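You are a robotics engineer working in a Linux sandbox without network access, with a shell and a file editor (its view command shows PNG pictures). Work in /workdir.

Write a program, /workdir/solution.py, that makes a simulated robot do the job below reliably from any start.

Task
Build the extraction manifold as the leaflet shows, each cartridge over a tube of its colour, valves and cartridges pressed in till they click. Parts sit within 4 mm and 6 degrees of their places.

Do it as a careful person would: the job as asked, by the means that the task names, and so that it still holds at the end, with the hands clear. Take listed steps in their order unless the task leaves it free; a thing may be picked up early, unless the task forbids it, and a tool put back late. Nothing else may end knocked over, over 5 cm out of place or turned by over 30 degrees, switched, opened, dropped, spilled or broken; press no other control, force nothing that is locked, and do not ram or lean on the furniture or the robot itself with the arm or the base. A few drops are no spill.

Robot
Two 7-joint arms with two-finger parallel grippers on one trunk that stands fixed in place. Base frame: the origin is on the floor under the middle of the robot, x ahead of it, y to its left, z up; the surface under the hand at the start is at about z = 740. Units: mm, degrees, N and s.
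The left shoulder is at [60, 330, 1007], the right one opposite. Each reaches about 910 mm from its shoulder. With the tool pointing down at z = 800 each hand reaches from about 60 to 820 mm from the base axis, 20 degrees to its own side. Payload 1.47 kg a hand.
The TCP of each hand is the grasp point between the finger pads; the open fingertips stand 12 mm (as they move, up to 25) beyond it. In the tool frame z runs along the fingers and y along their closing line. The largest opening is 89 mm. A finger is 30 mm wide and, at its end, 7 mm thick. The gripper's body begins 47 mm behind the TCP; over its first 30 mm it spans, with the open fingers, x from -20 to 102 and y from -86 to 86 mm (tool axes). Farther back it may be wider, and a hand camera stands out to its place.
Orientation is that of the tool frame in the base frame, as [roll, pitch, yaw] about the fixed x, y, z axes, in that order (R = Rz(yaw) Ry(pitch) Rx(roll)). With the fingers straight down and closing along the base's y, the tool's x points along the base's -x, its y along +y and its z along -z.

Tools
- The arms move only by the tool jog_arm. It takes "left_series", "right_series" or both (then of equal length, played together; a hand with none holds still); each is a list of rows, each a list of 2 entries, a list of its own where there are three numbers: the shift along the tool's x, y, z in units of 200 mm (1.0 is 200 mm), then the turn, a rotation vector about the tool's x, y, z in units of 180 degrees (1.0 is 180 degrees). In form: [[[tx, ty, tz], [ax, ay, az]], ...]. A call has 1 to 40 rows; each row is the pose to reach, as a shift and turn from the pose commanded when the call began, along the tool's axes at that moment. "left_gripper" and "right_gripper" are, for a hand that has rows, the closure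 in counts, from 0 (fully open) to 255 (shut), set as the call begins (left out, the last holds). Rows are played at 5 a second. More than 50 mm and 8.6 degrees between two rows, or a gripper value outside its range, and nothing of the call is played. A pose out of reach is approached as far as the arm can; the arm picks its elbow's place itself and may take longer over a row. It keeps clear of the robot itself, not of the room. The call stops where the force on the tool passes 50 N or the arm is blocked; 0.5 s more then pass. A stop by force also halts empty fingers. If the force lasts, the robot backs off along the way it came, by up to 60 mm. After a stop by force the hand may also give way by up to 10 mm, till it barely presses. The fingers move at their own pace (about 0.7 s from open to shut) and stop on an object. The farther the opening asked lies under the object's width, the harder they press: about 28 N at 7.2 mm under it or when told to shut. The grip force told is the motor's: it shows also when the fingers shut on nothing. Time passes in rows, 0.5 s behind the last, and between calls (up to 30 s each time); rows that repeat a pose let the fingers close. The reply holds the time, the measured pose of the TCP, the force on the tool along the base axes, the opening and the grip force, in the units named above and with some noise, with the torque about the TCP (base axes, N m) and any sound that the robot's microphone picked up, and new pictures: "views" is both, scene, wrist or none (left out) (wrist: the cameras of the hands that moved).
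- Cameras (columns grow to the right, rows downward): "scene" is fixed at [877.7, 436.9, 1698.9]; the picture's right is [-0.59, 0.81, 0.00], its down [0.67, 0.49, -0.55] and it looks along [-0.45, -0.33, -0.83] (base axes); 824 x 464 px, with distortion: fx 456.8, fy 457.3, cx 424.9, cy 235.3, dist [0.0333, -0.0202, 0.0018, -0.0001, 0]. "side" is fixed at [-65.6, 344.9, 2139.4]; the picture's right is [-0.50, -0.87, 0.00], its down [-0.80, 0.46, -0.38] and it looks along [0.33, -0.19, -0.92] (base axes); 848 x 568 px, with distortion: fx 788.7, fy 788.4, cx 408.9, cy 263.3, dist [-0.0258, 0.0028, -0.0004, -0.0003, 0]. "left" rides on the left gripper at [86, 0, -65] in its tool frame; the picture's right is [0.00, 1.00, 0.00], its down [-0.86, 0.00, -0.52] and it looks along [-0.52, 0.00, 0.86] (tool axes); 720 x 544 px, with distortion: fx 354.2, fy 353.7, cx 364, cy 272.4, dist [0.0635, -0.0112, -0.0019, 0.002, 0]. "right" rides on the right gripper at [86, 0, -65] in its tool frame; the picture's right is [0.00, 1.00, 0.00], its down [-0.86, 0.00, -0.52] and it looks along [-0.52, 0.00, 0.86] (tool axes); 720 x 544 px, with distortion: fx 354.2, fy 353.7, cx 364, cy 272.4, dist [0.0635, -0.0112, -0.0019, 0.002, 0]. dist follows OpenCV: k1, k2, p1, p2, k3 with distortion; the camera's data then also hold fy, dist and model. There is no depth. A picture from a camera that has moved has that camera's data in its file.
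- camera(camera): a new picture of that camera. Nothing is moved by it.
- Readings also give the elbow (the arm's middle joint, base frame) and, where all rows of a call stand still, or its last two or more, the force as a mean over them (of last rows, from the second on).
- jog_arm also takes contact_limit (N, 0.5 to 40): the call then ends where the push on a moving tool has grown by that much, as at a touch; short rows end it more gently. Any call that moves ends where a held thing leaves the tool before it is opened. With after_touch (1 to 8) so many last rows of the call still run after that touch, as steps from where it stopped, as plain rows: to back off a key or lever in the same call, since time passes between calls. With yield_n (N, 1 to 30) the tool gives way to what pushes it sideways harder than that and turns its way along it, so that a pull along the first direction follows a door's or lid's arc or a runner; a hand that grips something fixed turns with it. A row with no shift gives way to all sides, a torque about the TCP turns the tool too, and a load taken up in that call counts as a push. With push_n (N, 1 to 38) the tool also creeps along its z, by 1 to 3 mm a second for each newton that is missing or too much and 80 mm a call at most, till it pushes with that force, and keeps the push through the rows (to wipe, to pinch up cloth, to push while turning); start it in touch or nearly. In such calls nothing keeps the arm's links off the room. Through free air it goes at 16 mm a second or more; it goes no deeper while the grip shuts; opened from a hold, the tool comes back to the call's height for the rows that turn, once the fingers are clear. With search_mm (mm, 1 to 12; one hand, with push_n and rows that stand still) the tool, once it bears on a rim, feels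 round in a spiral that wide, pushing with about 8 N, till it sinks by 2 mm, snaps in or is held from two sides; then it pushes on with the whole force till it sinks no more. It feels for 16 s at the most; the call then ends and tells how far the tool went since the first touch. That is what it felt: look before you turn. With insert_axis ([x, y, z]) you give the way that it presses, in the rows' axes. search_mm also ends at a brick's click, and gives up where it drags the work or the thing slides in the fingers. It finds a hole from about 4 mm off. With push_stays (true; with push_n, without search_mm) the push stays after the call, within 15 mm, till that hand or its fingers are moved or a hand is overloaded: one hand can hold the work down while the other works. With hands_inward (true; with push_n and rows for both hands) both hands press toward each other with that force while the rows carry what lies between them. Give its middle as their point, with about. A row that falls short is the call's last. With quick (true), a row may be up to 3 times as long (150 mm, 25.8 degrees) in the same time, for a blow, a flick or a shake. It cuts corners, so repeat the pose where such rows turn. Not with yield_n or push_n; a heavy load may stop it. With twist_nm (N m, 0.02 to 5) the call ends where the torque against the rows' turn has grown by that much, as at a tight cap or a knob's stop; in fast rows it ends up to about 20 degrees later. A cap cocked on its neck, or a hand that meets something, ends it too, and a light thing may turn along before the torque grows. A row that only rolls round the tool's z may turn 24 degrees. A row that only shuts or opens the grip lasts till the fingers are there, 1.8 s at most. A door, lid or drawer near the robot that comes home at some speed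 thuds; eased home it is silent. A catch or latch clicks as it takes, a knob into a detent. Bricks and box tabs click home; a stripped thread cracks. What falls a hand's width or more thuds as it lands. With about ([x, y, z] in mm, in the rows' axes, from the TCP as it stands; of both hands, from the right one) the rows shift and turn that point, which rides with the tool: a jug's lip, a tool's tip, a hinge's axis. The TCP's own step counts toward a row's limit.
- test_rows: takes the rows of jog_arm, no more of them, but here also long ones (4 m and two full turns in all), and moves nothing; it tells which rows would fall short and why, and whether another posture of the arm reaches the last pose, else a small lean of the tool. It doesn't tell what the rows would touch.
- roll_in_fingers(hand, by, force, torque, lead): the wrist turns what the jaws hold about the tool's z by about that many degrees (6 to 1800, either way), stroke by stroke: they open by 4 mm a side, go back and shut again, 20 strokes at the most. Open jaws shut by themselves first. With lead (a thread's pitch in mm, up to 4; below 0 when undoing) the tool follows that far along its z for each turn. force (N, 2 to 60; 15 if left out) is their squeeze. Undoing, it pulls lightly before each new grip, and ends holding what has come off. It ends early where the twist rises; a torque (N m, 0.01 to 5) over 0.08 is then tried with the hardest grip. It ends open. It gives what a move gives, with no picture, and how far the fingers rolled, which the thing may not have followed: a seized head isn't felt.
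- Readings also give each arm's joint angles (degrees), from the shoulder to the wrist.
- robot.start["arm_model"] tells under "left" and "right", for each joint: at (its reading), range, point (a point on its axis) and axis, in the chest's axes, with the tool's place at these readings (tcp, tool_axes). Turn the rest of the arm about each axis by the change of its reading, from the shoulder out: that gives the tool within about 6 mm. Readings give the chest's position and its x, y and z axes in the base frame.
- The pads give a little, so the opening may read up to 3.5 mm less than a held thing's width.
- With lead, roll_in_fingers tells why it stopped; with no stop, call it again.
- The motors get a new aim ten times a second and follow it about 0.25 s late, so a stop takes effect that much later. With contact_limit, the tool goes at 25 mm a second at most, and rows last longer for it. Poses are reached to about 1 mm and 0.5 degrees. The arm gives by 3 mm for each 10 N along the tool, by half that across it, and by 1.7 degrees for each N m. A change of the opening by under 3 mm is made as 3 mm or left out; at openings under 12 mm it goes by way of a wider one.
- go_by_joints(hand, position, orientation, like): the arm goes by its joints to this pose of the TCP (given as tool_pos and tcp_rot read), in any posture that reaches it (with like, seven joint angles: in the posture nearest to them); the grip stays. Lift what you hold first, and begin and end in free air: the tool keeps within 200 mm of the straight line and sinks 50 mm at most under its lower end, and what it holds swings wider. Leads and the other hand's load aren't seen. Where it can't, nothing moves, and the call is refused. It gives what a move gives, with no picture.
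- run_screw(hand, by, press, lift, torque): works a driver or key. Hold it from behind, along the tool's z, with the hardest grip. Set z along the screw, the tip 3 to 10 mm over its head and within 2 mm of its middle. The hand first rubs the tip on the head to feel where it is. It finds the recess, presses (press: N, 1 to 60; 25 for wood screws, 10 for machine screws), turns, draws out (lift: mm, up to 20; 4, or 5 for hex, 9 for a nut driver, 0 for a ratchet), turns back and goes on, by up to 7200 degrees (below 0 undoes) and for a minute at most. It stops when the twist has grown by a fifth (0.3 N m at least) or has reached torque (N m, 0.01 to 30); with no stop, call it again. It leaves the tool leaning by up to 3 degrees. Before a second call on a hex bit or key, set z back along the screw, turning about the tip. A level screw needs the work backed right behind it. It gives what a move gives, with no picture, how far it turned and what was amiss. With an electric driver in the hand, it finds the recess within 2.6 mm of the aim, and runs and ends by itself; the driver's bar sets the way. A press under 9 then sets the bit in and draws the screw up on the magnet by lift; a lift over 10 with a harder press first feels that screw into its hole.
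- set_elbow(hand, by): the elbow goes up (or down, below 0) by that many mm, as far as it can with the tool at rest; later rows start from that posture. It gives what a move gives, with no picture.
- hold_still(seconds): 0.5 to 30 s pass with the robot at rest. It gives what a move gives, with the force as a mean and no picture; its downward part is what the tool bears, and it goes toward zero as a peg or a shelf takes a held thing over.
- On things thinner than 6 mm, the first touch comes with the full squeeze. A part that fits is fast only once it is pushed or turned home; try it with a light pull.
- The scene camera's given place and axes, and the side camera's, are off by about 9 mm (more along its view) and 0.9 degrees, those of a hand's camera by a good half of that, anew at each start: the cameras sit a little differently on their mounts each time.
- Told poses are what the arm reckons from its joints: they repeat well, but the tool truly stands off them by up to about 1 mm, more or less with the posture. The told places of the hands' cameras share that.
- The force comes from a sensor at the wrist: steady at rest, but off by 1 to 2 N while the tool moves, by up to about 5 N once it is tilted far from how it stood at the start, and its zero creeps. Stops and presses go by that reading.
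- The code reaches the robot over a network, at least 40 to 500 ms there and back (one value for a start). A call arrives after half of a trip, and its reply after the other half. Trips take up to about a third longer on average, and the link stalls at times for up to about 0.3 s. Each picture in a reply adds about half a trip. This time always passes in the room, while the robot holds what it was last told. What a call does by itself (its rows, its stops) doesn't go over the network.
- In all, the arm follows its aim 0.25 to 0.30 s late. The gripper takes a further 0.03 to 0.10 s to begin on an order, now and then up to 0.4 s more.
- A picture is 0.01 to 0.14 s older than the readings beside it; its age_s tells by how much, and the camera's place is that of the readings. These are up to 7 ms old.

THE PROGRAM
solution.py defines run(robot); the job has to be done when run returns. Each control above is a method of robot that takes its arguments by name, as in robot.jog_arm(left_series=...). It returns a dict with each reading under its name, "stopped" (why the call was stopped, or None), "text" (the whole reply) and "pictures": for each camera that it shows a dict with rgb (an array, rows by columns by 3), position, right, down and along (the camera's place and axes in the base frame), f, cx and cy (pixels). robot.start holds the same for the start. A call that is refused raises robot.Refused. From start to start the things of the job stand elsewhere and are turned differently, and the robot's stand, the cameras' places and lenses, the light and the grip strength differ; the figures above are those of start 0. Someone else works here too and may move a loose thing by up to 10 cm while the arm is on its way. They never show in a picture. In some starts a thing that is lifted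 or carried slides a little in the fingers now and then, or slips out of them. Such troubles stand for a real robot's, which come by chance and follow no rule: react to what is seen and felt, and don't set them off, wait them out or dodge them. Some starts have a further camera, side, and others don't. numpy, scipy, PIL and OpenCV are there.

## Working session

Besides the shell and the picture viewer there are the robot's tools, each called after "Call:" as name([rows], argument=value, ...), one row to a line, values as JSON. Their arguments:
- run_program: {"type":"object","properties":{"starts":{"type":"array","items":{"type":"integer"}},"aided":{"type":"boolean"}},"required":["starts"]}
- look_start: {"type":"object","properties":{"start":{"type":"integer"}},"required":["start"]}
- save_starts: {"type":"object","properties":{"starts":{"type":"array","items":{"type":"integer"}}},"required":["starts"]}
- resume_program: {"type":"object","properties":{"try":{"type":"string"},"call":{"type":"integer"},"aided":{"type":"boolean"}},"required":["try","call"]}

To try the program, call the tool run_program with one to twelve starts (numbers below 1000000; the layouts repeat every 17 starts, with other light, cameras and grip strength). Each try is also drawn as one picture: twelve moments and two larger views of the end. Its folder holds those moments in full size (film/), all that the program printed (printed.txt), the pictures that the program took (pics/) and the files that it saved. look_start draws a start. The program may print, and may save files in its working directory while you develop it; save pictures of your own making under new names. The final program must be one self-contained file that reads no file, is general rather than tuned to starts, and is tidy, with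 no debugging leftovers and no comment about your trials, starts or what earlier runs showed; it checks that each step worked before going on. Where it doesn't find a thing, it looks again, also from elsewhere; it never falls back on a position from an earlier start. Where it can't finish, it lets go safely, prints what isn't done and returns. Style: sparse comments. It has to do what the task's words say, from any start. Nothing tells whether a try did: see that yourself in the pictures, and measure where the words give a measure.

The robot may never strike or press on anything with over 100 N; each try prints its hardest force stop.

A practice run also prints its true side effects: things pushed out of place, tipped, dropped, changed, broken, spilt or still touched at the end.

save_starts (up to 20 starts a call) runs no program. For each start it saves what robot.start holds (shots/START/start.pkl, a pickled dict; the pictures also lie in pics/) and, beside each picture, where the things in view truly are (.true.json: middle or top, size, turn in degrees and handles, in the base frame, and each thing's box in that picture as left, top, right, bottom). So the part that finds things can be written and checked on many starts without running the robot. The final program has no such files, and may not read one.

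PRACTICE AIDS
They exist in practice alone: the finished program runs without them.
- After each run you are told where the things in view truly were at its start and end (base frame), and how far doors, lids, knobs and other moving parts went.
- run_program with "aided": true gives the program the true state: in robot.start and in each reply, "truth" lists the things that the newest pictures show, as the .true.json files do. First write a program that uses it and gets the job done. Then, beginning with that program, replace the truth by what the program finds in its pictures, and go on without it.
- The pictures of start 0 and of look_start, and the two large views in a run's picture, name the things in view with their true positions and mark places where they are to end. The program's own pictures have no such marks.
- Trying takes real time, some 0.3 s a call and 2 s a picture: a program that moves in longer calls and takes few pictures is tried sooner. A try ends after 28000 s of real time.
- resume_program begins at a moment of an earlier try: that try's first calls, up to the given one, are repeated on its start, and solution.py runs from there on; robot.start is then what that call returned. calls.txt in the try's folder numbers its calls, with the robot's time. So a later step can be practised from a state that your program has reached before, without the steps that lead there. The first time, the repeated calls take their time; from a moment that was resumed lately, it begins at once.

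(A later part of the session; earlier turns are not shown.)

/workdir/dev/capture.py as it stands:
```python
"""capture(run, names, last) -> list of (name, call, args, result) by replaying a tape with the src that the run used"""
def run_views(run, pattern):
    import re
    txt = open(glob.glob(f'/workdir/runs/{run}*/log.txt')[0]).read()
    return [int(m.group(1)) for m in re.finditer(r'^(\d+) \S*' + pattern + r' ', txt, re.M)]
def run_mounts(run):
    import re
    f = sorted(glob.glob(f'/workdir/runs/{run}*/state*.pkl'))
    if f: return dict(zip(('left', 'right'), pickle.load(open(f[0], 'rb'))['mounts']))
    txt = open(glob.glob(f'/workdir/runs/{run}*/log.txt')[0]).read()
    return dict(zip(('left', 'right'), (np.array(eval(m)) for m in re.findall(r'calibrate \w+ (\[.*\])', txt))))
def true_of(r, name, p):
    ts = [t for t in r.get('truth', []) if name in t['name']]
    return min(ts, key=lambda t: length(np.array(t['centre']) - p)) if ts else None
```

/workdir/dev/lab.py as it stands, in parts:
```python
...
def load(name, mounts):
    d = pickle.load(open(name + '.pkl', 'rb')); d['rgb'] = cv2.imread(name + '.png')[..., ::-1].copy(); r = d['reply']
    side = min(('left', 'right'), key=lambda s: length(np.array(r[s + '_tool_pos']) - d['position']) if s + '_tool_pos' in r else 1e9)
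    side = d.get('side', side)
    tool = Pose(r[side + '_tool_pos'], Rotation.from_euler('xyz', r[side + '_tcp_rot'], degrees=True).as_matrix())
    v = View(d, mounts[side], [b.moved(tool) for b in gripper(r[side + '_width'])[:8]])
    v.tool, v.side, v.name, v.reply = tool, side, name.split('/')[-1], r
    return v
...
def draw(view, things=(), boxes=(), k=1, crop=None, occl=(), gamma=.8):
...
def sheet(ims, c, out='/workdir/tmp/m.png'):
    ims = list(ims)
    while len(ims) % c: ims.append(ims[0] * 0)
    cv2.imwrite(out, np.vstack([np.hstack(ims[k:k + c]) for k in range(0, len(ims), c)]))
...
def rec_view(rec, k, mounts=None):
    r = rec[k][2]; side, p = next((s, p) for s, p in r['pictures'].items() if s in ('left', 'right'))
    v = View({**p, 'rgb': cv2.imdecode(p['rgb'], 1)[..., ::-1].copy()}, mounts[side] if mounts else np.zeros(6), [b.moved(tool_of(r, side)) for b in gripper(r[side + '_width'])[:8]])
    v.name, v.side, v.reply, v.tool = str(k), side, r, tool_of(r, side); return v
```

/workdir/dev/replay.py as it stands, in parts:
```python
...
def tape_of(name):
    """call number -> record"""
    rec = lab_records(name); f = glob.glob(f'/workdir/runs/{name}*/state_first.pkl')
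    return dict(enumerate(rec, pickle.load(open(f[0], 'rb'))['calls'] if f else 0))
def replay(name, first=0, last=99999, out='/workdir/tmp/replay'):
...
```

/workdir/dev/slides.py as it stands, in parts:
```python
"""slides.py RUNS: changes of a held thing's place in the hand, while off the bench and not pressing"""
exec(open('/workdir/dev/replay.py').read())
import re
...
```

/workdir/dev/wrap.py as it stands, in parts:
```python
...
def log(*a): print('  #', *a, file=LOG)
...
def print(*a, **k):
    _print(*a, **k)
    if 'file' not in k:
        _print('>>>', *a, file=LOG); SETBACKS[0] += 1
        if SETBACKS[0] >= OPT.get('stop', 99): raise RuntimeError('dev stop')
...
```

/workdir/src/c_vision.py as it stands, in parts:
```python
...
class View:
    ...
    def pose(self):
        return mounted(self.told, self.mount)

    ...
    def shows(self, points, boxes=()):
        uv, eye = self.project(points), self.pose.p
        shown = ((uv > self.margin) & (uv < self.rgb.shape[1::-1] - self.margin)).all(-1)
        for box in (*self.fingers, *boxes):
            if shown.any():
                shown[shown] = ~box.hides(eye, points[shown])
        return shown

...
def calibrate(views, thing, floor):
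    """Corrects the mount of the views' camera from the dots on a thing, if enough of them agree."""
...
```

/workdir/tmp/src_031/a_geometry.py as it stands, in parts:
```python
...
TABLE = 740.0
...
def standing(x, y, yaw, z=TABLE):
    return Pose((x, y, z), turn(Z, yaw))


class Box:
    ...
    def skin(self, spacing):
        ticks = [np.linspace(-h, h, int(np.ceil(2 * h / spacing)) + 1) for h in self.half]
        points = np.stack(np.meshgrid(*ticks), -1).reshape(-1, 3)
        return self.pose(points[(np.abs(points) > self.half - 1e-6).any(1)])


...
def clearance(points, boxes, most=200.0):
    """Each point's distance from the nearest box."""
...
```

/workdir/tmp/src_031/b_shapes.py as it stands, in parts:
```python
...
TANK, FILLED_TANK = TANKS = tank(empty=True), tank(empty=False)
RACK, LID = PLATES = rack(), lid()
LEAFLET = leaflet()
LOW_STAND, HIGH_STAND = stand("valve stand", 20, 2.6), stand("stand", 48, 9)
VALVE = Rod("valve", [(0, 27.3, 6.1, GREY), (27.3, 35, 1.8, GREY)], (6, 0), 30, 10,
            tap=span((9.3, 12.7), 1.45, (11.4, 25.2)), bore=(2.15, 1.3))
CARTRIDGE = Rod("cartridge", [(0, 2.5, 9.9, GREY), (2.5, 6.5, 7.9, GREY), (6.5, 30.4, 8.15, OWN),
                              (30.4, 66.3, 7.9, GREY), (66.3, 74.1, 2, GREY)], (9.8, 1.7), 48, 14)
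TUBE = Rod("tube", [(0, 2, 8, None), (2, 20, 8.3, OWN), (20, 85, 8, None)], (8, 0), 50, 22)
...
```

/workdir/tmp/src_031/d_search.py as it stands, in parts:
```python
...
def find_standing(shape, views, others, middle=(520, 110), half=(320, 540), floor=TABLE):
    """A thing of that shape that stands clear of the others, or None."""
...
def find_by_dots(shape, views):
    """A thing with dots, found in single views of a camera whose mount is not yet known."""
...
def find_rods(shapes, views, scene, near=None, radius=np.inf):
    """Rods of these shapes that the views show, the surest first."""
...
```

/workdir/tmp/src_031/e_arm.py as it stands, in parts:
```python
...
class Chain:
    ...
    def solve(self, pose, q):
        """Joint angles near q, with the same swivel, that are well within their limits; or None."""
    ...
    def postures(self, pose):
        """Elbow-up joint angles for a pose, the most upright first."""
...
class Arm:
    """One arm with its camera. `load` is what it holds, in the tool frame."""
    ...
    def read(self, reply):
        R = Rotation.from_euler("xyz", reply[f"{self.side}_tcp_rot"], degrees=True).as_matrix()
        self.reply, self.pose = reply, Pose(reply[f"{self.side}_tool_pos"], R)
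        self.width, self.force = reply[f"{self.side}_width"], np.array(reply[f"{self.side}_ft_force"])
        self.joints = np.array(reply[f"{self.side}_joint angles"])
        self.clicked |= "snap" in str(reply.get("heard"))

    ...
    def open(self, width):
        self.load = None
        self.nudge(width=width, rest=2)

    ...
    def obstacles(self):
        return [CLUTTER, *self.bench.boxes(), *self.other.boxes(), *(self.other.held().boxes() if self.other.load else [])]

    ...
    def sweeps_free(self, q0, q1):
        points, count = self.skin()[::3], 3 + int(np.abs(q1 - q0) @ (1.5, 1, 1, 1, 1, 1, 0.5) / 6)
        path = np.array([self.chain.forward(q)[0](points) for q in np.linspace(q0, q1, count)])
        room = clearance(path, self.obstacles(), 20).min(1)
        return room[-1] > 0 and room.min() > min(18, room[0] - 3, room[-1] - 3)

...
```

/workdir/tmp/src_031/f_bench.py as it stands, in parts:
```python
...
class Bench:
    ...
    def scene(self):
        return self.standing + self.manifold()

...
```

```bash
cd /workdir && for r in 56 52 59 46 47 50 58 60; do echo == $r; grep -E "measure_seated valve|straighten>grip|press_top>press>bear.*snap" runs/031_start$r/log.txt | sed -E 's/  # measure_seated valve //; s/ +/ /g' | cut -c1-130; done
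```

```text
== 56
dz 0.4 lean 0.4 roll -6.0 yaw -110.3 err [0.3 0.3 0.7] yaw -111.0 tilt 0 sup 0.44/312
dz 0.5 lean 0.3 roll -2.7 yaw -107.0 err [-0.2 -0.4 0.8] yaw -107.0 tilt 0 sup 0.37/317
dz 0.2 lean 0.4 roll -6.2 yaw -110.5 err [-0.5 0.1 0.6] yaw -111.0 tilt 0 sup 0.40/336
dz 0.7 lean 1.5 roll 1.1 yaw -103.2 err [ 0.2 -0.2 0.8] yaw -104.0 tilt 2 sup 0.48/356
dz 0.3 lean 0.6 roll -7.8 yaw -112.0 err [ 0.3 -0.3 0.6] yaw -112.0 tilt 1 sup 0.60/353
dz 0.4 lean 2.0 roll -8.3 yaw -112.6 err [-0.4 0.2 0.6] yaw -112.0 tilt 2 sup 0.47/357
745 audit>straighten>grip l [536.1 333.6 907.9] F [-0.6 0.1 0.2] w 11.5 
753 audit>straighten>grip l [513.4 244.9 908.2] F [-0.4 -0.2 0.2] w 11.8 
761 audit>straighten>grip l [475.3 303.5 908.2] F [0.3 1. 0.6] w 11.5 
769 audit>straighten>grip l [465.9 258.1 909.1] F [-1.2 0.4 2.3] w 11.5 
dz 0.5 lean 0.6 roll -0.9 yaw -104.6 err [-0.5 0.3 0.9] yaw -105.0 tilt 0 sup 0.46/312
dz 0.6 lean 0.4 roll -3.1 yaw -106.8 err [-0.3 -0.1 1. ] yaw -107.0 tilt 0 sup 0.37/322
dz 0.4 lean 0.5 roll -0.3 yaw -104.0 err [-0.2 0.1 0.9] yaw -104.0 tilt 0 sup 0.41/340
dz 0.9 lean 1.0 roll 1.3 yaw -102.4 err [-0.3 -0.4 1.1] yaw -103.0 tilt 1 sup 0.46/357
dz 0.5 lean 0.7 roll -0.6 yaw -104.3 err [0.2 0.2 0.9] yaw -104.0 tilt 1 sup 0.61/354
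dz 0.5 lean 1.4 roll 0.0 yaw -103.7 err [-0.4 -0.4 1. ] yaw -104.0 tilt 2 sup 0.46/354
== 52
dz 0.4 lean 0.3 roll -0.4 yaw 175.9 err [-0.9 0.3 1. ] yaw 176.0 tilt 0 sup 0.41/270
dz 0.3 lean 0.7 roll 0.1 yaw 176.4 err [-0.9 0.4 1. ] yaw 176.0 tilt 1 sup 0.31/353
dz 1.6 lean 1.6 roll -1.1 yaw 175.2 err [-0.8 0.6 1.3] yaw 176.0 tilt 1 sup 0.59/347
dz 0.8 lean 1.7 roll -5.7 yaw 170.6 err [-0.2 0.7 1.3] yaw 171.0 tilt 2 sup 0.45/320
dz 0.5 lean 2.3 roll 0.7 yaw 177.0 err [-0.8 0.8 1.1] yaw 177.0 tilt 2 sup 0.58/350
dz 0.8 lean 5.0 roll -0.7 yaw 175.7 err [-0.7 0.6 1.3] yaw 176.0 tilt 5 sup 0.53/358
667 audit>straighten>grip l [501.7 181.9 909.3] F [ 0.3 0.8 -0.1] w 11.2 stops so far: 1, the hardest at 50 N
675 audit>straighten>grip l [409.1 191.4 909.5] F [ 0.1 1.2 -0.2] w 11.2 stops so far: 1, the hardest at 50 N
dz 0.5 lean 0.3 roll -0.3 yaw 176.0 err [-0.5 0.7 1. ] yaw 176.0 tilt 0 sup 0.41/265
dz 0.5 lean 0.8 roll 0.4 yaw 176.7 err [-0.4 0.7 1.1] yaw 176.0 tilt 0 sup 0.32/353
dz 1.8 lean 1.5 roll -1.1 yaw 175.3 err [-1.3 0.9 1.4] yaw 176.0 tilt 1 sup 0.58/346
dz 0.9 lean 0.6 roll 0.0 yaw 176.4 err [-0.6 0.7 1.5] yaw 177.0 tilt 1 sup 0.41/321
dz 0.6 lean 1.9 roll 0.5 yaw 176.9 err [-1.4 1. 1.2] yaw 177.0 tilt 2 sup 0.58/350
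dz 1.2 lean 1.1 roll -1.1 yaw 175.3 err [-0.7 0.4 1.9] yaw 176.0 tilt 2 sup 0.58/353
== 59
dz 0.7 lean 1.1 roll -6.7 yaw 52.3 err [ 0.4 -0.1 1.5] yaw 52.0 tilt 1 sup 0.47/346
dz 0.1 lean 0.3 roll 0.2 yaw 59.2 err [ 0.3 -0.2 0.9] yaw 60.0 tilt 0 sup 0.37/324
dz 0.5 lean 1.6 roll -0.5 yaw 58.5 err [0.2 0.1 1.2] yaw 59.0 tilt 1 sup 0.46/343
dz 0.3 lean 1.1 roll 6.4 yaw 65.4 err [0. 0. 1.1] yaw 65.0 tilt 1 sup 0.40/351
dz 0.8 lean 2.8 roll -0.0 yaw 58.9 err [-0.1 -0.4 1.4] yaw 59.0 tilt 3 sup 0.49/351
dz 0.0 lean 1.4 roll 0.8 yaw 59.8 err [0.2 0.3 0.7] yaw 61.0 tilt 1 sup 0.43/318
607 audit>straighten>grip l [449.1 159. 909.4] F [-0.2 0. 1.3] w 11.2 stops so far: 1, the hardest at 50 N
615 audit>straighten>grip l [490.8 133.9 909.4] F [0.1 0.8 2. ] w 11.2 stops so far: 1, the hardest at 50 N
dz 0.5 lean 0.2 roll 0.9 yaw 60.0 err [-0.4 0.4 1.4] yaw 59.0 tilt 1 sup 0.45/349
dz 0.1 lean 0.2 roll 2.0 yaw 61.1 err [ 0.4 -0.1 0.9] yaw 60.0 tilt 0 sup 0.35/349
dz 0.6 lean 1.5 roll -0.4 yaw 58.7 err [0.2 0.1 1.2] yaw 59.0 tilt 1 sup 0.47/343
dz 0.3 lean 1.5 roll -0.4 yaw 58.7 err [-0.2 0.1 1.2] yaw 58.0 tilt 2 sup 0.39/353
dz 0.9 lean 2.4 roll 0.3 yaw 59.4 err [-0. -0.3 1.5] yaw 59.0 tilt 2 sup 0.49/352
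dz 0.2 lean 1.2 roll 0.9 yaw 60.0 err [ 0.4 -0.6 0.9] yaw 61.0 tilt 1 sup 0.42/343
== 46
dz 0.2 lean 0.2 roll 0.9 yaw 11.1 err [-0.3 0.4 0.9] yaw 10.0 tilt 0 sup 0.47/349
dz -0.2 lean 0.5 roll 0.3 yaw 10.5 err [ 0. -0.2 0.6] yaw 10.0 tilt 0 sup 0.42/291
dz 0.2 lean 0.6 roll 0.9 yaw 11.2 err [ 0.5 -0.3 1. ] yaw 10.0 tilt 1 sup 0.46/335
dz 0.2 lean 1.8 roll 1.8 yaw 12.0 err [-0.5 -0.3 0.7] yaw 12.0 tilt 2 sup 0.47/343
dz 0.0 lean 2.0 roll -0.1 yaw 10.1 err [-0.3 -0.2 0.6] yaw 10.0 tilt 2 sup 0.54/323
dz 0.2 lean 4.1 roll 0.1 yaw 10.4 err [ 0.3 -0.6 0.7] yaw 10.0 tilt 4 sup 0.46/328
690 audit>straighten>grip l [617.6 89.4 908.7] F [ 0.2 -0.3 0.7] w 11.2 
dz 0.4 lean 0.2 roll 0.7 yaw 10.9 err [0.1 0.4 1.2] yaw 10.0 tilt 0 sup 0.48/349
dz -0.1 lean 0.4 roll 0.2 yaw 10.3 err [-0.5 -0.4 0.8] yaw 10.0 tilt 0 sup 0.42/291
dz 0.2 lean 0.5 roll 0.5 yaw 10.7 err [-0.1 -0.4 1.1] yaw 10.0 tilt 1 sup 0.44/345
dz 0.4 lean 1.7 roll 1.7 yaw 11.9 err [-0.1 -0.3 1. ] yaw 12.0 tilt 2 sup 0.48/351
dz 0.2 lean 2.0 roll 0.2 yaw 10.4 err [ 0.1 -0.2 0.9] yaw 10.0 tilt 2 sup 0.50/357
dz 0.3 lean 0.7 roll -0.8 yaw 9.4 err [0.4 0.3 1.1] yaw 9.0 tilt 0 sup 0.41/354
1116 audit>press_top>press>bear l [514.9 122.7 980.4] F [-0.2 -0.4 26.6] w 0.0 heard: snap stops so far: 1, the hardest at 50 N
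== 47
dz 0.6 lean 0.5 roll -1.4 yaw -178.7 err [-0.8 -0.7 1.2] yaw -178.0 tilt 1 sup 0.50/256
dz -0.0 lean 0.3 roll 0.4 yaw -176.9 err [-1.1 0. 0.7] yaw -177.0 tilt 0 sup 0.40/312
dz 0.2 lean 0.7 roll -2.7 yaw -180.0 err [-1. -0. 0.9] yaw -179.0 tilt 1 sup 0.50/346
dz 0.6 lean 1.5 roll -0.7 yaw -178.0 err [-0.1 -0.3 1.2] yaw -177.0 tilt 2 sup 0.42/316
dz 0.2 lean 1.7 roll 0.3 yaw -177.0 err [-0.3 -0.4 0.8] yaw -177.0 tilt 2 sup 0.55/346
dz 0.1 lean 2.8 roll -0.3 yaw -177.6 err [-0.4 -0.4 0.6] yaw -177.0 tilt 3 sup 0.56/335
== 50
dz 0.4 lean 0.1 roll -0.5 yaw -148.6 err [ 0.1 -0.1 0.9] yaw -148.0 tilt 0 sup 0.46/265
dz 0.6 lean 0.6 roll -0.5 yaw -148.7 err [-0. -0.4 1. ] yaw -148.0 tilt 1 sup 0.32/328
dz 0.6 lean 0.9 roll -0.5 yaw -148.7 err [-0.1 -0.5 0.9] yaw -148.0 tilt 1 sup 0.46/350
dz 1.1 lean 0.9 roll -0.4 yaw -148.5 err [-0.4 -0.1 1.5] yaw -148.0 tilt 1 sup 0.43/356
dz 0.7 lean 2.2 roll 0.4 yaw -147.8 err [-0.6 -0.1 1. ] yaw -147.0 tilt 3 sup 0.54/357
dz 1.2 lean 6.9 roll -0.6 yaw -148.7 err [-0. -0.1 0.9] yaw -149.0 tilt 7 sup 0.60/356
685 audit>straighten>grip l [397.6 147.5 908.9] F [ 0.2 -0.5 0.6] w 11.2 
dz 0.5 lean 0.1 roll -0.5 yaw -148.6 err [-0. -0.1 1. ] yaw -148.0 tilt 0 sup 0.47/264
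dz 0.6 lean 0.7 roll -0.1 yaw -148.2 err [-0.1 -0.5 1. ] yaw -147.0 tilt 0 sup 0.32/326
dz 0.6 lean 0.9 roll -0.0 yaw -148.1 err [-0.2 0.3 0.9] yaw -148.0 tilt 1 sup 0.46/349
dz 1.0 lean 1.0 roll -0.2 yaw -148.3 err [ 0.4 -0.2 1.5] yaw -148.0 tilt 1 sup 0.44/356
dz 0.6 lean 2.1 roll 0.5 yaw -147.5 err [ 0.2 -0.3 1. ] yaw -147.0 tilt 2 sup 0.54/356
dz 1.3 lean 1.0 roll -0.3 yaw -148.4 err [ 0.1 -0.2 1.6] yaw -148.0 tilt 1 sup 0.60/354
== 58
dz 0.5 lean 0.3 roll 2.2 yaw 161.7 err [-0.6 -0.4 1.2] yaw 161.0 tilt 0 sup 0.46/352
dz 0.4 lean 0.4 roll -0.1 yaw 159.4 err [-0.6 -0.3 1.2] yaw 159.0 tilt 0 sup 0.36/346
dz 0.5 lean 0.6 roll -0.8 yaw 158.7 err [-0.5 -0. 1.3] yaw 159.0 tilt 1 sup 0.49/353
dz 0.5 lean 1.1 roll -0.4 yaw 159.0 err [-0.5 -0.2 1.1] yaw 159.0 tilt 1 sup 0.44/349
dz 0.5 lean 1.4 roll -0.9 yaw 158.5 err [-0.5 -0.1 1.1] yaw 159.0 tilt 1 sup 0.54/358
dz 0.6 lean 3.3 roll 0.3 yaw 159.7 err [-0.2 -0.5 1.1] yaw 160.0 tilt 3 sup 0.41/351
== 60
dz 0.2 lean 0.4 roll -0.0 yaw -168.4 err [-0. 0.2 0.8] yaw -169.0 tilt 0 sup 0.45/345
dz 0.2 lean 0.6 roll 0.3 yaw -168.1 err [-0.2 -0.1 0.9] yaw -168.0 tilt 0 sup 0.43/353
dz 0.6 lean 1.3 roll 1.2 yaw -167.2 err [-0.3 -0.2 1.3] yaw -168.0 tilt 1 sup 0.50/351
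dz 0.3 lean 1.2 roll 0.3 yaw -168.0 err [-0.8 0.6 0.8] yaw -168.0 tilt 2 sup 0.46/355
dz 0.3 lean 1.6 roll -0.0 yaw -168.4 err [-0.9 0.4 0.9] yaw -169.0 tilt 2 sup 0.66/348
dz 0.5 lean 3.5 roll 1.6 yaw -166.7 err [-0.1 -0.5 1. ] yaw -168.0 tilt 3 sup 0.54/357
```

```bash
cd /workdir && grep "# state" runs/031_start49/log.txt | tr '\n' ' '; grep "# state" runs/031_start59/log.txt | tr '\n' ' '; cat > tmp/a6.py <<'E'
exec(open('/workdir/dev/replay.py').read())
_travel=Arm.travel
def travel(self,goal):
    try: _travel(self,goal)
    except Setback:
        print('FAILED',self.side,self.pose.p,self.joints,'goal',goal.p,goal.R.round(2).tolist())
        for q in self.chain.postures(goal):
            print('  q',q)
            for level in (40,90,150,220):
                a=self.chain.solve(self.pose+level*Z,self.joints); b=self.chain.solve(goal+level*Z,q)
                print('     ',level,a,b, a is not None and b is not None and [self.sweeps_free(*p) for p in ((self.joints,a),(a,b),(b,q))])
        print('other',self.other.pose.p, 'goal room',clearance(goal(self.skin()),self.obstacles(),50).min())
        raise EndOfTape
Arm.travel=travel
job=replay(sys.argv[1],int(sys.argv[2]),int(sys.argv[3]))
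E

```

```text
  # state 67   # state 87   # state 107   # state 127   # state 147   # state 167   # state 187   # state 193   # state 217   # state 235   # state 363   # state 415   # state 563   # state 612   # state 725   # state 67   # state 87   # state 107   # state 127   # state 147   # state 172   # state 197   # state 203   # state 227   # state 245   # state 296   # state 342   # state 404   # state 471   # state 533   # state 595   # state 627   # state 682   # state 731   # state 813   # state 866   # state 957   # state 1011   # state 1017 
```

```bash
cd /workdir && (timeout 500 python3 tmp/a6.py 031_start49 415 492 2>&1 | tail -22 | cut -c1-220) ; timeout 300 python3 tmp/a6.py 031_start59 866 880 2>&1 | tail -22 | cut -c1-220
```

```text
FAILED left [ 399.9  517.6 1048.2] [-16.9 -17.8 -10.3 121.3  -3.3  76.5 -23.9] goal [543.9 389.4 933.9] [[-1.0, 0.02, 0.0], [0.02, 1.0, 0.0], [-0.0, 0.0, -1.0]]
  q [ 41.3   7.7 -50.  116.5   6.7  58.4 166.9]
      40 [-16.5 -17.4 -10.3 114.5  -3.2  83.  -23.9] None False
      90 [-16.2 -15.8 -10.3 104.7  -2.9  91.1 -24.1] None False
      150 [-16.3 -12.  -10.3  90.8  -2.3 101.2 -24.8] None False
      220 [-17.6  -3.6 -10.3  69.   -0.9 114.8 -26.3] None False
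other [ 330.8 -540.4 1090. ] goal room 50.0
FAILED left [667.1 193.6 909. ] [  11.3   32.6    1.8   81.5   -0.9   65.9 -127.7] goal [421.6  45.1 909.6] [[-0.63, 0.77, 0.0], [0.77, 0.63, 0.0], [0.0, 0.0, -1.0]]
  q [ 63.    2.3 -25.  124.5   1.2  53.5 166.5]
      40 [  11.3   31.3    1.8   77.1   -0.8   71.7 -127.7] None False
      90 [  11.4   30.9    1.8   69.5   -0.7   79.6 -127.8] None False
      150 [  11.5   33.4    1.8   55.6   -0.8   91.  -127.8] None False
      220 None None False
  q [ 87.7   3.2 -50.  124.5   3.1  53.5 165.1]
      40 [  11.3   31.3    1.8   77.1   -0.8   71.7 -127.7] None False
      90 [  11.4   30.9    1.8   69.5   -0.7   79.6 -127.8] None False
      150 [  11.5   33.4    1.8   55.6   -0.8   91.  -127.8] None False
      220 None None False
other [ 330.3 -539.9 1090.5] goal room 29.0
```

```bash
cd /workdir && cat > tmp/a7.py <<'E'
"""first survey, offline, from the tape's pictures"""
exec(open('/workdir/dev/replay.py').read())
import re
def first_survey(run):
    T=tape_of(run); M={'left':np.zeros(6),'right':np.zeros(6)}
    txt=open(glob.glob(f'/workdir/runs/{run}*/log.txt')[0]).read()
    calls=[(int(a),b,c) for a,b,c in re.findall(r'^(\d+) (survey>overview\S*look) (\w)',txt,re.M)]
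    views=[]
    for side in 'lr':
        mine=[c for c in calls if c[2]==side]; ks=[c[0] for c in mine[:4]]
        for c in mine[4:]:
            if 'circle' not in c[1]: break
            ks.append(c[0])
        V=[rec_view(T,k,M) for k in ks]
        stand=find_by_dots(LOW_STAND,V[:4]); ok=calibrate(V,stand,TABLE); views+=V
        print('  ',side,ok,V[0].mount.round(2))
    return T,M,views
def standing_of(views):
    high=[v for v in views if v.pose.p[2]>1100]; standing=[]
    for shape in (LOW_STAND, HIGH_STAND, HIGH_STAND, LID, RACK, TANK, LEAFLET):
        area = ((760, 200), (140, 330)) if shape is LEAFLET else ()
        t=find_standing(shape,high,standing,*area)
        if t: standing.append(t)
        else: print('   NO',shape.name)
    return standing
if __name__=='__main__':
  for f in sorted(sum((glob.glob(f'/workdir/runs/{a}*/log.txt') for a in sys.argv[1:]),[])):
    run=f.split('/')[-2]; print(run,flush=True)
    T,M,views=first_survey(run); standing=standing_of(views)
    print('  ',' '.join(f'{t}:{t.support:.2f}/z{t.pose.p[2]-740:.1f}' for t in standing))
    rods=find_rods((VALVE,CARTRIDGE,TUBE),views,standing)
    for shape in (VALVE,CARTRIDGE,TUBE): print('  ',shape.name,[round(float(r.support),2) for r in rods if r.shape is shape],flush=True)
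    del T
E
(python3 tmp/a7.py 031_start4 031_start50 031_start52 > tmp/o1.txt 2>&1 &) ; python3 tmp/a7.py 031_start54 031_start56 031_start58 031_start59 031_start6 > tmp/o2.txt 2>&1; sleep 20; cat tmp/o1.txt tmp/o2.txt
```

```text
031_start46
   l True [ 3.46 -0.79 -6.63 -0.55  0.36 -0.21]
   r True [-1.14  1.57 -0.24 -0.13 -0.15 -0.3 ]
   valve stand:0.78/z0.4 stand:0.91/z-2.1 stand:0.66/z2.3 lid:0.95/z0.4 rack:0.92/z0.9 tank:0.87/z-0.2 leaflet:0.79/z-0.1
   valve [0.91, 0.9, 0.89, 0.86, 0.82, 0.81]
   cartridge [0.88, 0.85, 0.81, 0.71, 0.68, 0.66]
   tube [0.86, 0.82, 0.8, 0.74, 0.72, 0.7]
031_start47
Traceback (most recent call last):
  File "/workdir/tmp/a7.py", line 29, in <module>
    T,M,views=first_survey(run); standing=standing_of(views)
              ~~~~~~~~~~~~^^^^^
  File "/workdir/tmp/a7.py", line 15, in first_survey
    stand=find_by_dots(LOW_STAND,V[:4]); ok=calibrate(V,stand,TABLE); views+=V
  File "/workdir/src/d_search.py", line 38, in find_by_dots
    for guess in locate(shape, [view], (450, -50), (230, 300), np.arange(50, 131, 4), 4)
                 ~~~~~~^^^^^^^^^^^^^^^^^^^^^^^^^^^^^^^^^^^^^^^^^^^^^^^^^^^^^^^^^^^^^^^^^
  File "/workdir/src/c_vision.py", line 95, in locate
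    found.append(Thing(shape, standing(*places[peak][:2], yaws[which[peak]], floor)))
                              ~~~~~~~~^^^^^^^^^^^^^^^^^^^^^^^^^^^^^^^^^^^^^^^^^^^^^
TypeError: 'list' object is not callable
031_start54
   l True [ 4.    1.24  6.68  0.04  0.42 -0.12]
   r True [-3.16 -1.33 -6.14  0.07 -0.09 -0.4 ]
   valve stand:0.89/z0.6 stand:0.81/z-1.9 stand:0.70/z2.9 lid:0.92/z-0.1 rack:0.88/z0.9 tank:0.85/z0.4 leaflet:0.76/z-0.6
   valve [0.91, 0.91, 0.9, 0.9, 0.9, 0.89]
   cartridge [0.9, 0.9, 0.89, 0.86, 0.85, 0.84]
   tube [0.85, 0.83, 0.82, 0.78, 0.77, 0.6]
031_start56
Traceback (most recent call last):
  File "/workdir/tmp/a7.py", line 29, in <module>
    T,M,views=first_survey(run); standing=standing_of(views)
              ~~~~~~~~~~~~^^^^^
  File "/workdir/tmp/a7.py", line 15, in first_survey
    stand=find_by_dots(LOW_STAND,V[:4]); ok=calibrate(V,stand,TABLE); views+=V
  File "/workdir/src/d_search.py", line 38, in find_by_dots
    for guess in locate(shape, [view], (450, -50), (230, 300), np.arange(50, 131, 4), 4)
                 ~~~~~~^^^^^^^^^^^^^^^^^^^^^^^^^^^^^^^^^^^^^^^^^^^^^^^^^^^^^^^^^^^^^^^^^
  File "/workdir/src/c_vision.py", line 95, in locate
    found.append(Thing(shape, standing(*places[peak][:2], yaws[which[peak]], floor)))
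                              ~~~~~~~~^^^^^^^^^^^^^^^^^^^^^^^^^^^^^^^^^^^^^^^^^^^^^
TypeError: 'list' object is not callable
```

View /workdir/runs/031_start49/film.png

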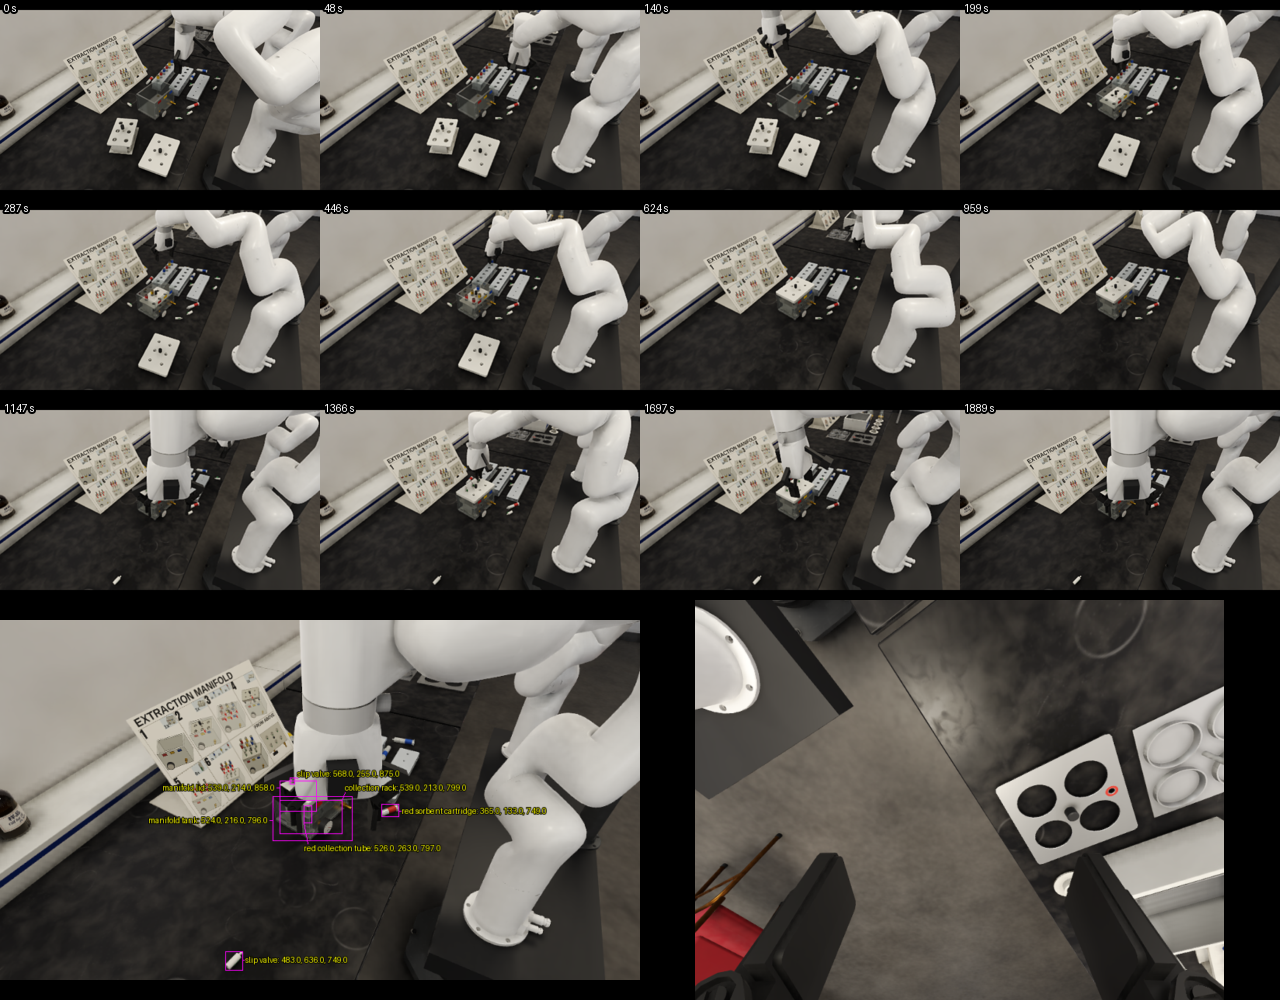

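```bash
cd /workdir && sed -i 's/T,M,views=first_survey(run); standing=standing_of(views)/T,M,views=first_survey(run); stood=standing_of(views)/; s/for t in standing))$/for t in stood))/; s/views,standing)$/views,stood)/' tmp/a7.py && tail -9 tmp/a7.py && (python3 tmp/a7.py 031_start47 031_start48 031_start49 031_start50 031_start52 031_start56 031_start58 031_start59 031_start6 > tmp/o1.txt 2>&1 &) ; cat > tmp/a8.py <<'E'
exec(open('/workdir/dev/replay.py').read())
import re
run='031_start49'; T=tape_of(run); st=pickle.load(open(f'runs/{run}/state612.pkl','rb')); M=dict(zip(('left','right'),st['mounts']))
txt=open(f'runs/{run}/log.txt').read()
ks=[int(a) for a in re.findall(r'^(\d+) survey>overview>look',txt,re.M) if int(a)>625][:8]
V=[rec_view(T,k,M) for k in ks]
ims=[]
for p in ((483,636,749),(479,-25,791)):
    for v in V:
        if v.shows(np.array([p],float))[0]: ims.append(draw(v,k=6,crop=(p,300)))
sheet(ims,4)
E
python3 tmp/a8.py
```

```text
    return standing
if __name__=='__main__':
  for f in sorted(sum((glob.glob(f'/workdir/runs/{a}*/log.txt') for a in sys.argv[1:]),[])):
    run=f.split('/')[-2]; print(run,flush=True)
    T,M,views=first_survey(run); stood=standing_of(views)
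    print('  ',' '.join(f'{t}:{t.support:.2f}/z{t.pose.p[2]-740:.1f}' for t in stood))
    rods=find_rods((VALVE,CARTRIDGE,TUBE),views,stood)
    for shape in (VALVE,CARTRIDGE,TUBE): print('  ',shape.name,[round(float(r.support),2) for r in rods if r.shape is shape],flush=True)
    del T
```

View /workdir/tmp/m.png

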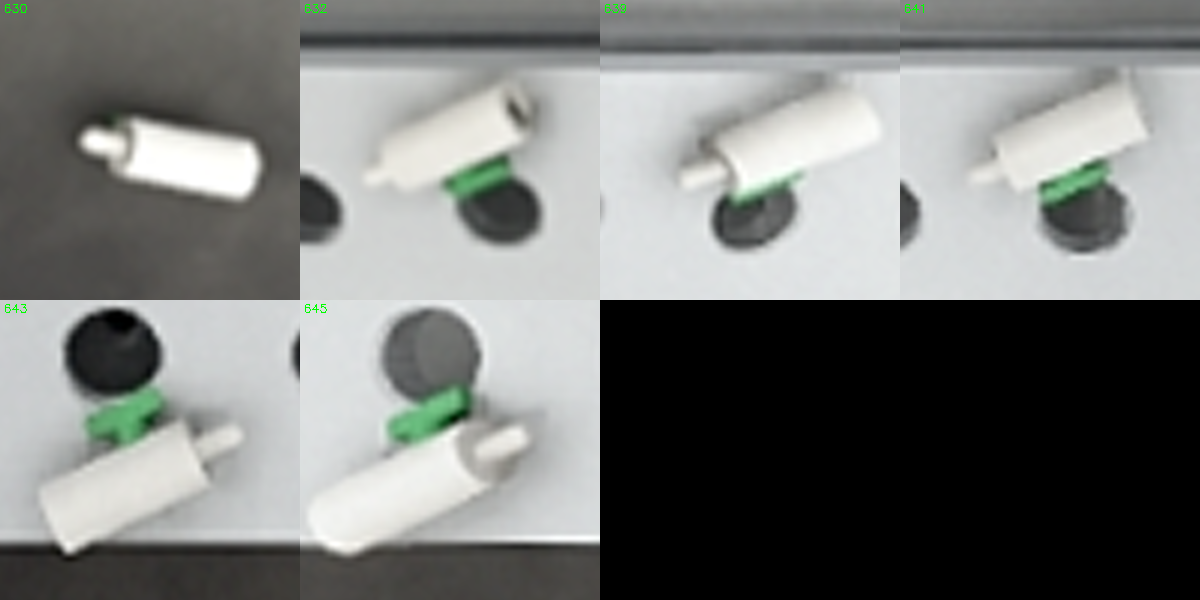

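```bash
cd /workdir && ls runs/031_start49/film | head -30; python3 - <<'E'
import cv2,glob,numpy as np
f=sorted(glob.glob('/workdir/runs/031_start49/film/*.png')); 
im=cv2.imread(f[-1]); print(f[-1],im.shape)
ims=[]
for i in range(17):
    g=glob.glob(f'/workdir/shots/{i}/pics/*scene.png')[0]; a=cv2.resize(cv2.imread(g),(480,300)); cv2.putText(a,str(i),(4,20),0,.7,(0,255,0),2); ims.append(a)
ims+= [ims[0]*0]*3
cv2.imwrite('/workdir/tmp/m.png',np.vstack([np.hstack(ims[k:k+4]) for k in range(0,20,4)]))
E
cat tmp/o1.txt
```

```text
00_0s.png
01_48s.png
02_140s.png
03_199s.png
04_287s.png
05_446s.png
06_624s.png
07_959s.png
08_1147s.png
09_1366s.png
10_1697s.png
11_1889s.png
/workdir/runs/031_start49/film/11_1889s.png (400, 640, 3)
031_start47
   l True [-0.76 -2.63  4.89  0.03  0.05 -0.41]
   r True [ 4.09  4.09  4.42  0.5   0.28 -0.44]
   valve stand:0.95/z-0.1 stand:0.78/z-2.3 stand:0.68/z1.8 lid:0.94/z2.0 rack:0.85/z1.5 tank:0.75/z-0.1 leaflet:0.75/z1.7
   valve [0.92, 0.91, 0.86, 0.83, 0.79, 0.79]
   cartridge [0.92, 0.88, 0.86, 0.84, 0.82, 0.79]
   tube [0.86, 0.84, 0.83, 0.8, 0.79, 0.6]
031_start48
```

View /workdir/tmp/m.png

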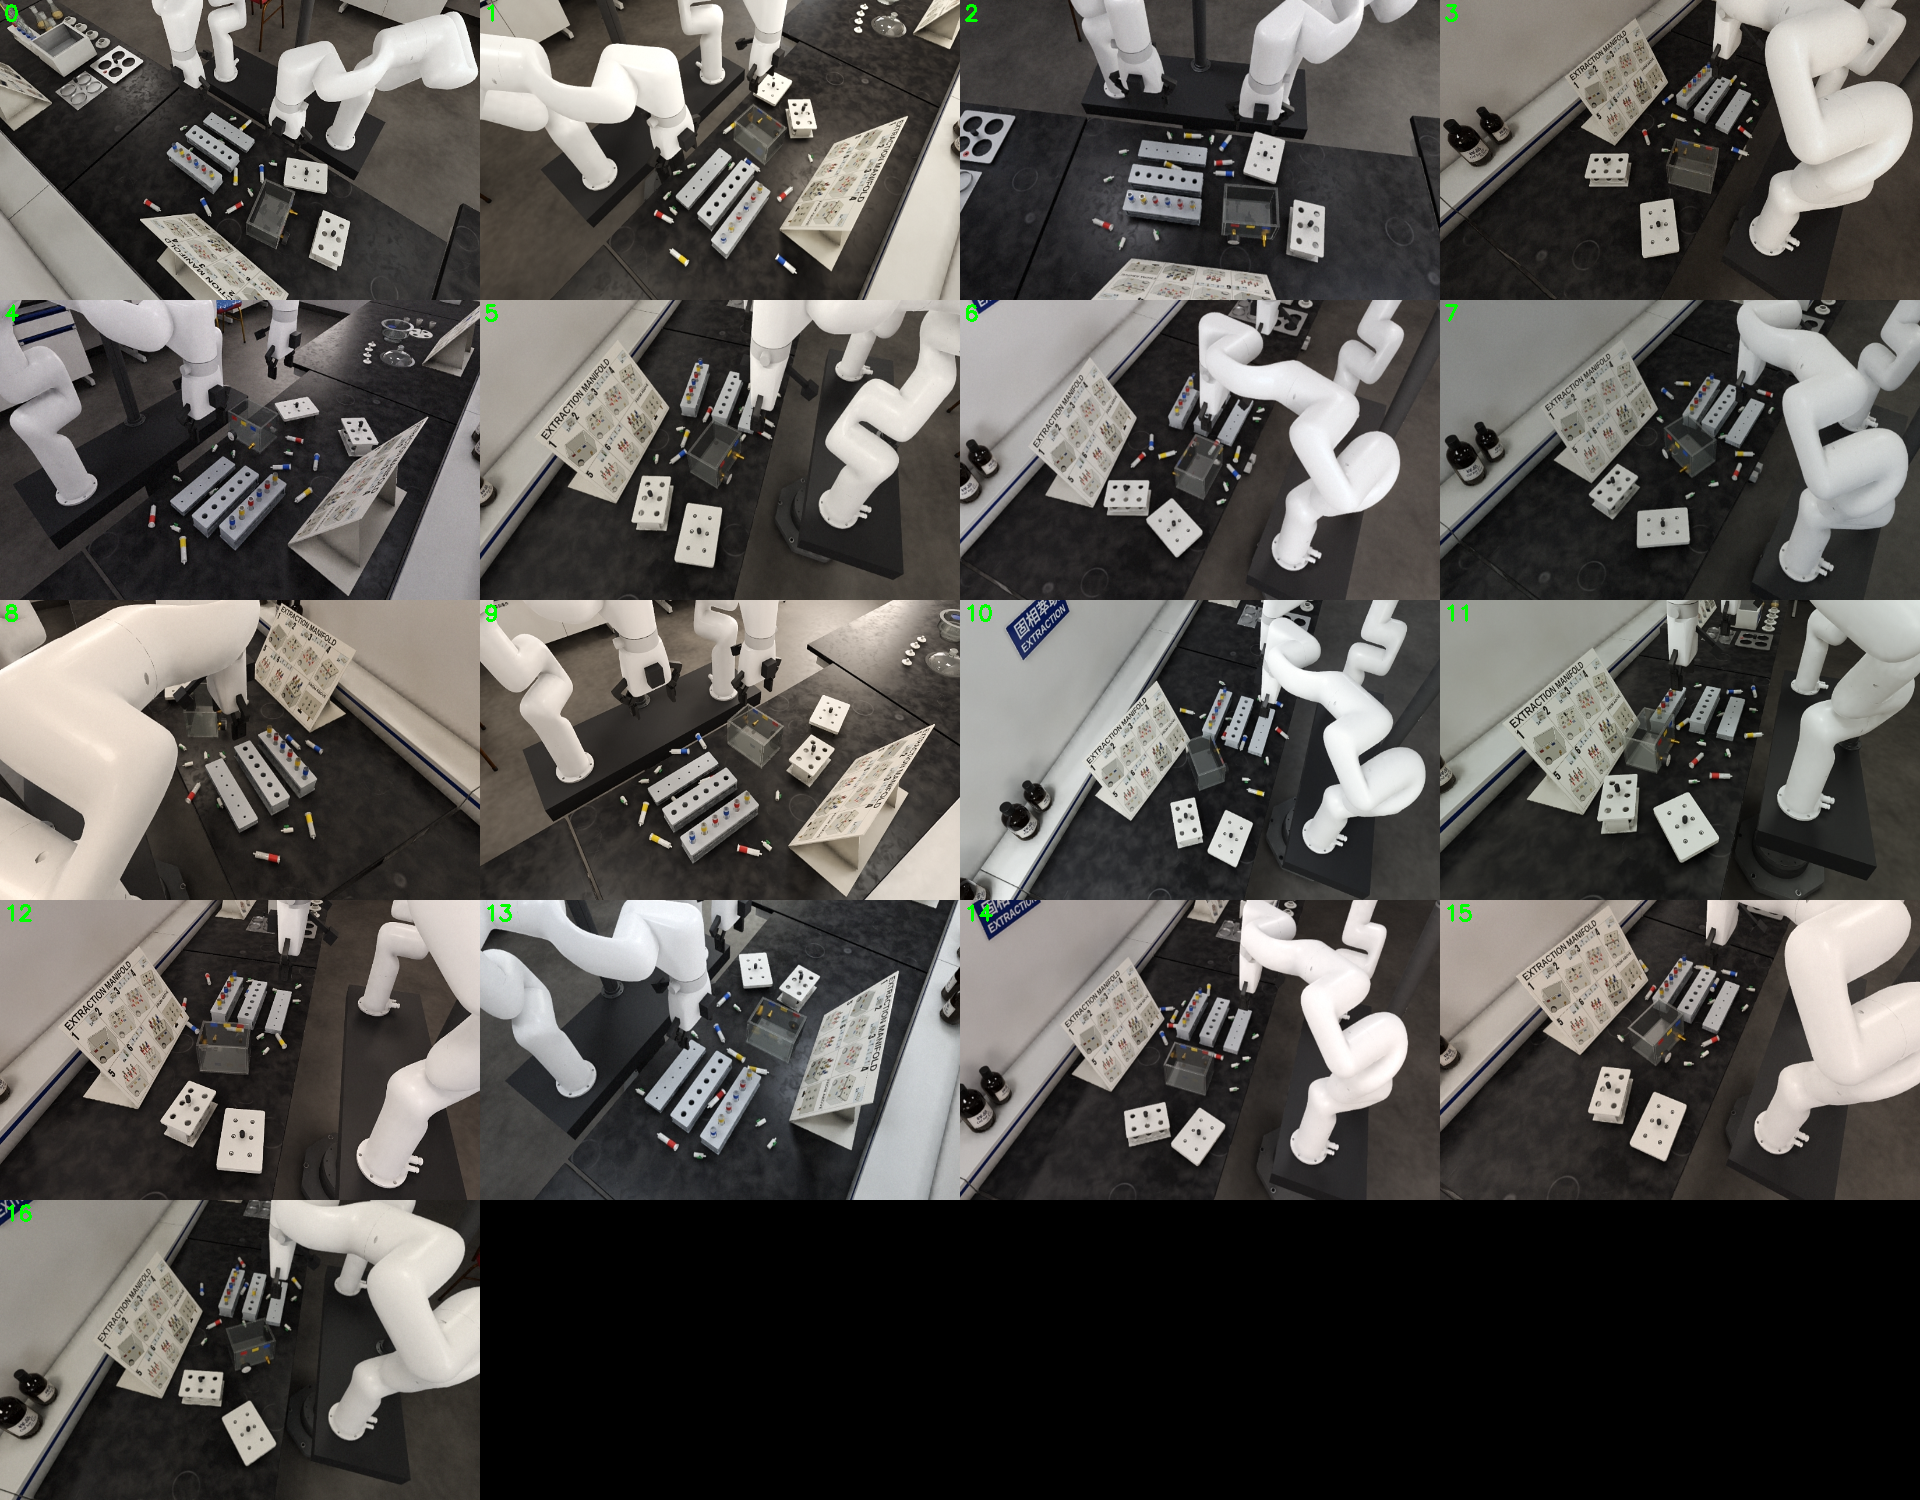

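```bash
cd /workdir && python3 - <<'E'
import cv2,glob,numpy as np
im=cv2.imread('/workdir/runs/031_start49/film/11_1889s.png'); a=cv2.resize(im[320:360,215:255],None,fx=10,fy=10,interpolation=cv2.INTER_CUBIC)
cv2.imwrite('/workdir/tmp/m.png',a)
E
python3 - <<'E'
exec(open('/workdir/dev/replay.py').read())
T=tape_of('031_start49')
print([t for t in T[630][2]['truth'] if 'valve' in t['name']])
E
```

```text
[{'name': 'slip valve', 'centre': [483.0, 636.0, 749.0], 'size': [12.0, 19.0, 35.0], 'yaw': 168.0, 'tilt': 90, 'foot_top_z': [740.0, 759.0]}, {'name': 'slip valve', 'centre': [568.0, 255.0, 875.0], 'size': [12.0, 19.0, 35.0], 'yaw': -110.0, 'tilt': 0, 'foot_top_z': [857.0, 892.0]}, {'name': 'slip valve', 'centre': [479.0, -25.0, 791.0], 'size': [12.0, 19.0, 35.0], 'yaw': -155.0, 'tilt': 90, 'foot_top_z': [782.0, 800.0]}, {'name': 'slip valve', 'centre': [521.0, 265.0, 875.0], 'size': [12.0, 19.0, 35.0], 'yaw': -105.0, 'tilt': 3, 'foot_top_z': [857.0, 893.0]}, {'name': 'slip valve', 'centre': [559.0, 209.0, 875.0], 'size': [12.0, 19.0, 35.0], 'yaw': -97.0, 'tilt': 1, 'foot_top_z': [857.0, 893.0]}, {'name': 'slip valve', 'centre': [550.0, 165.0, 875.0], 'size': [12.0, 19.0, 35.0], 'yaw': -102.0, 'tilt': 2, 'foot_top_z': [857.0, 892.0]}]
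```

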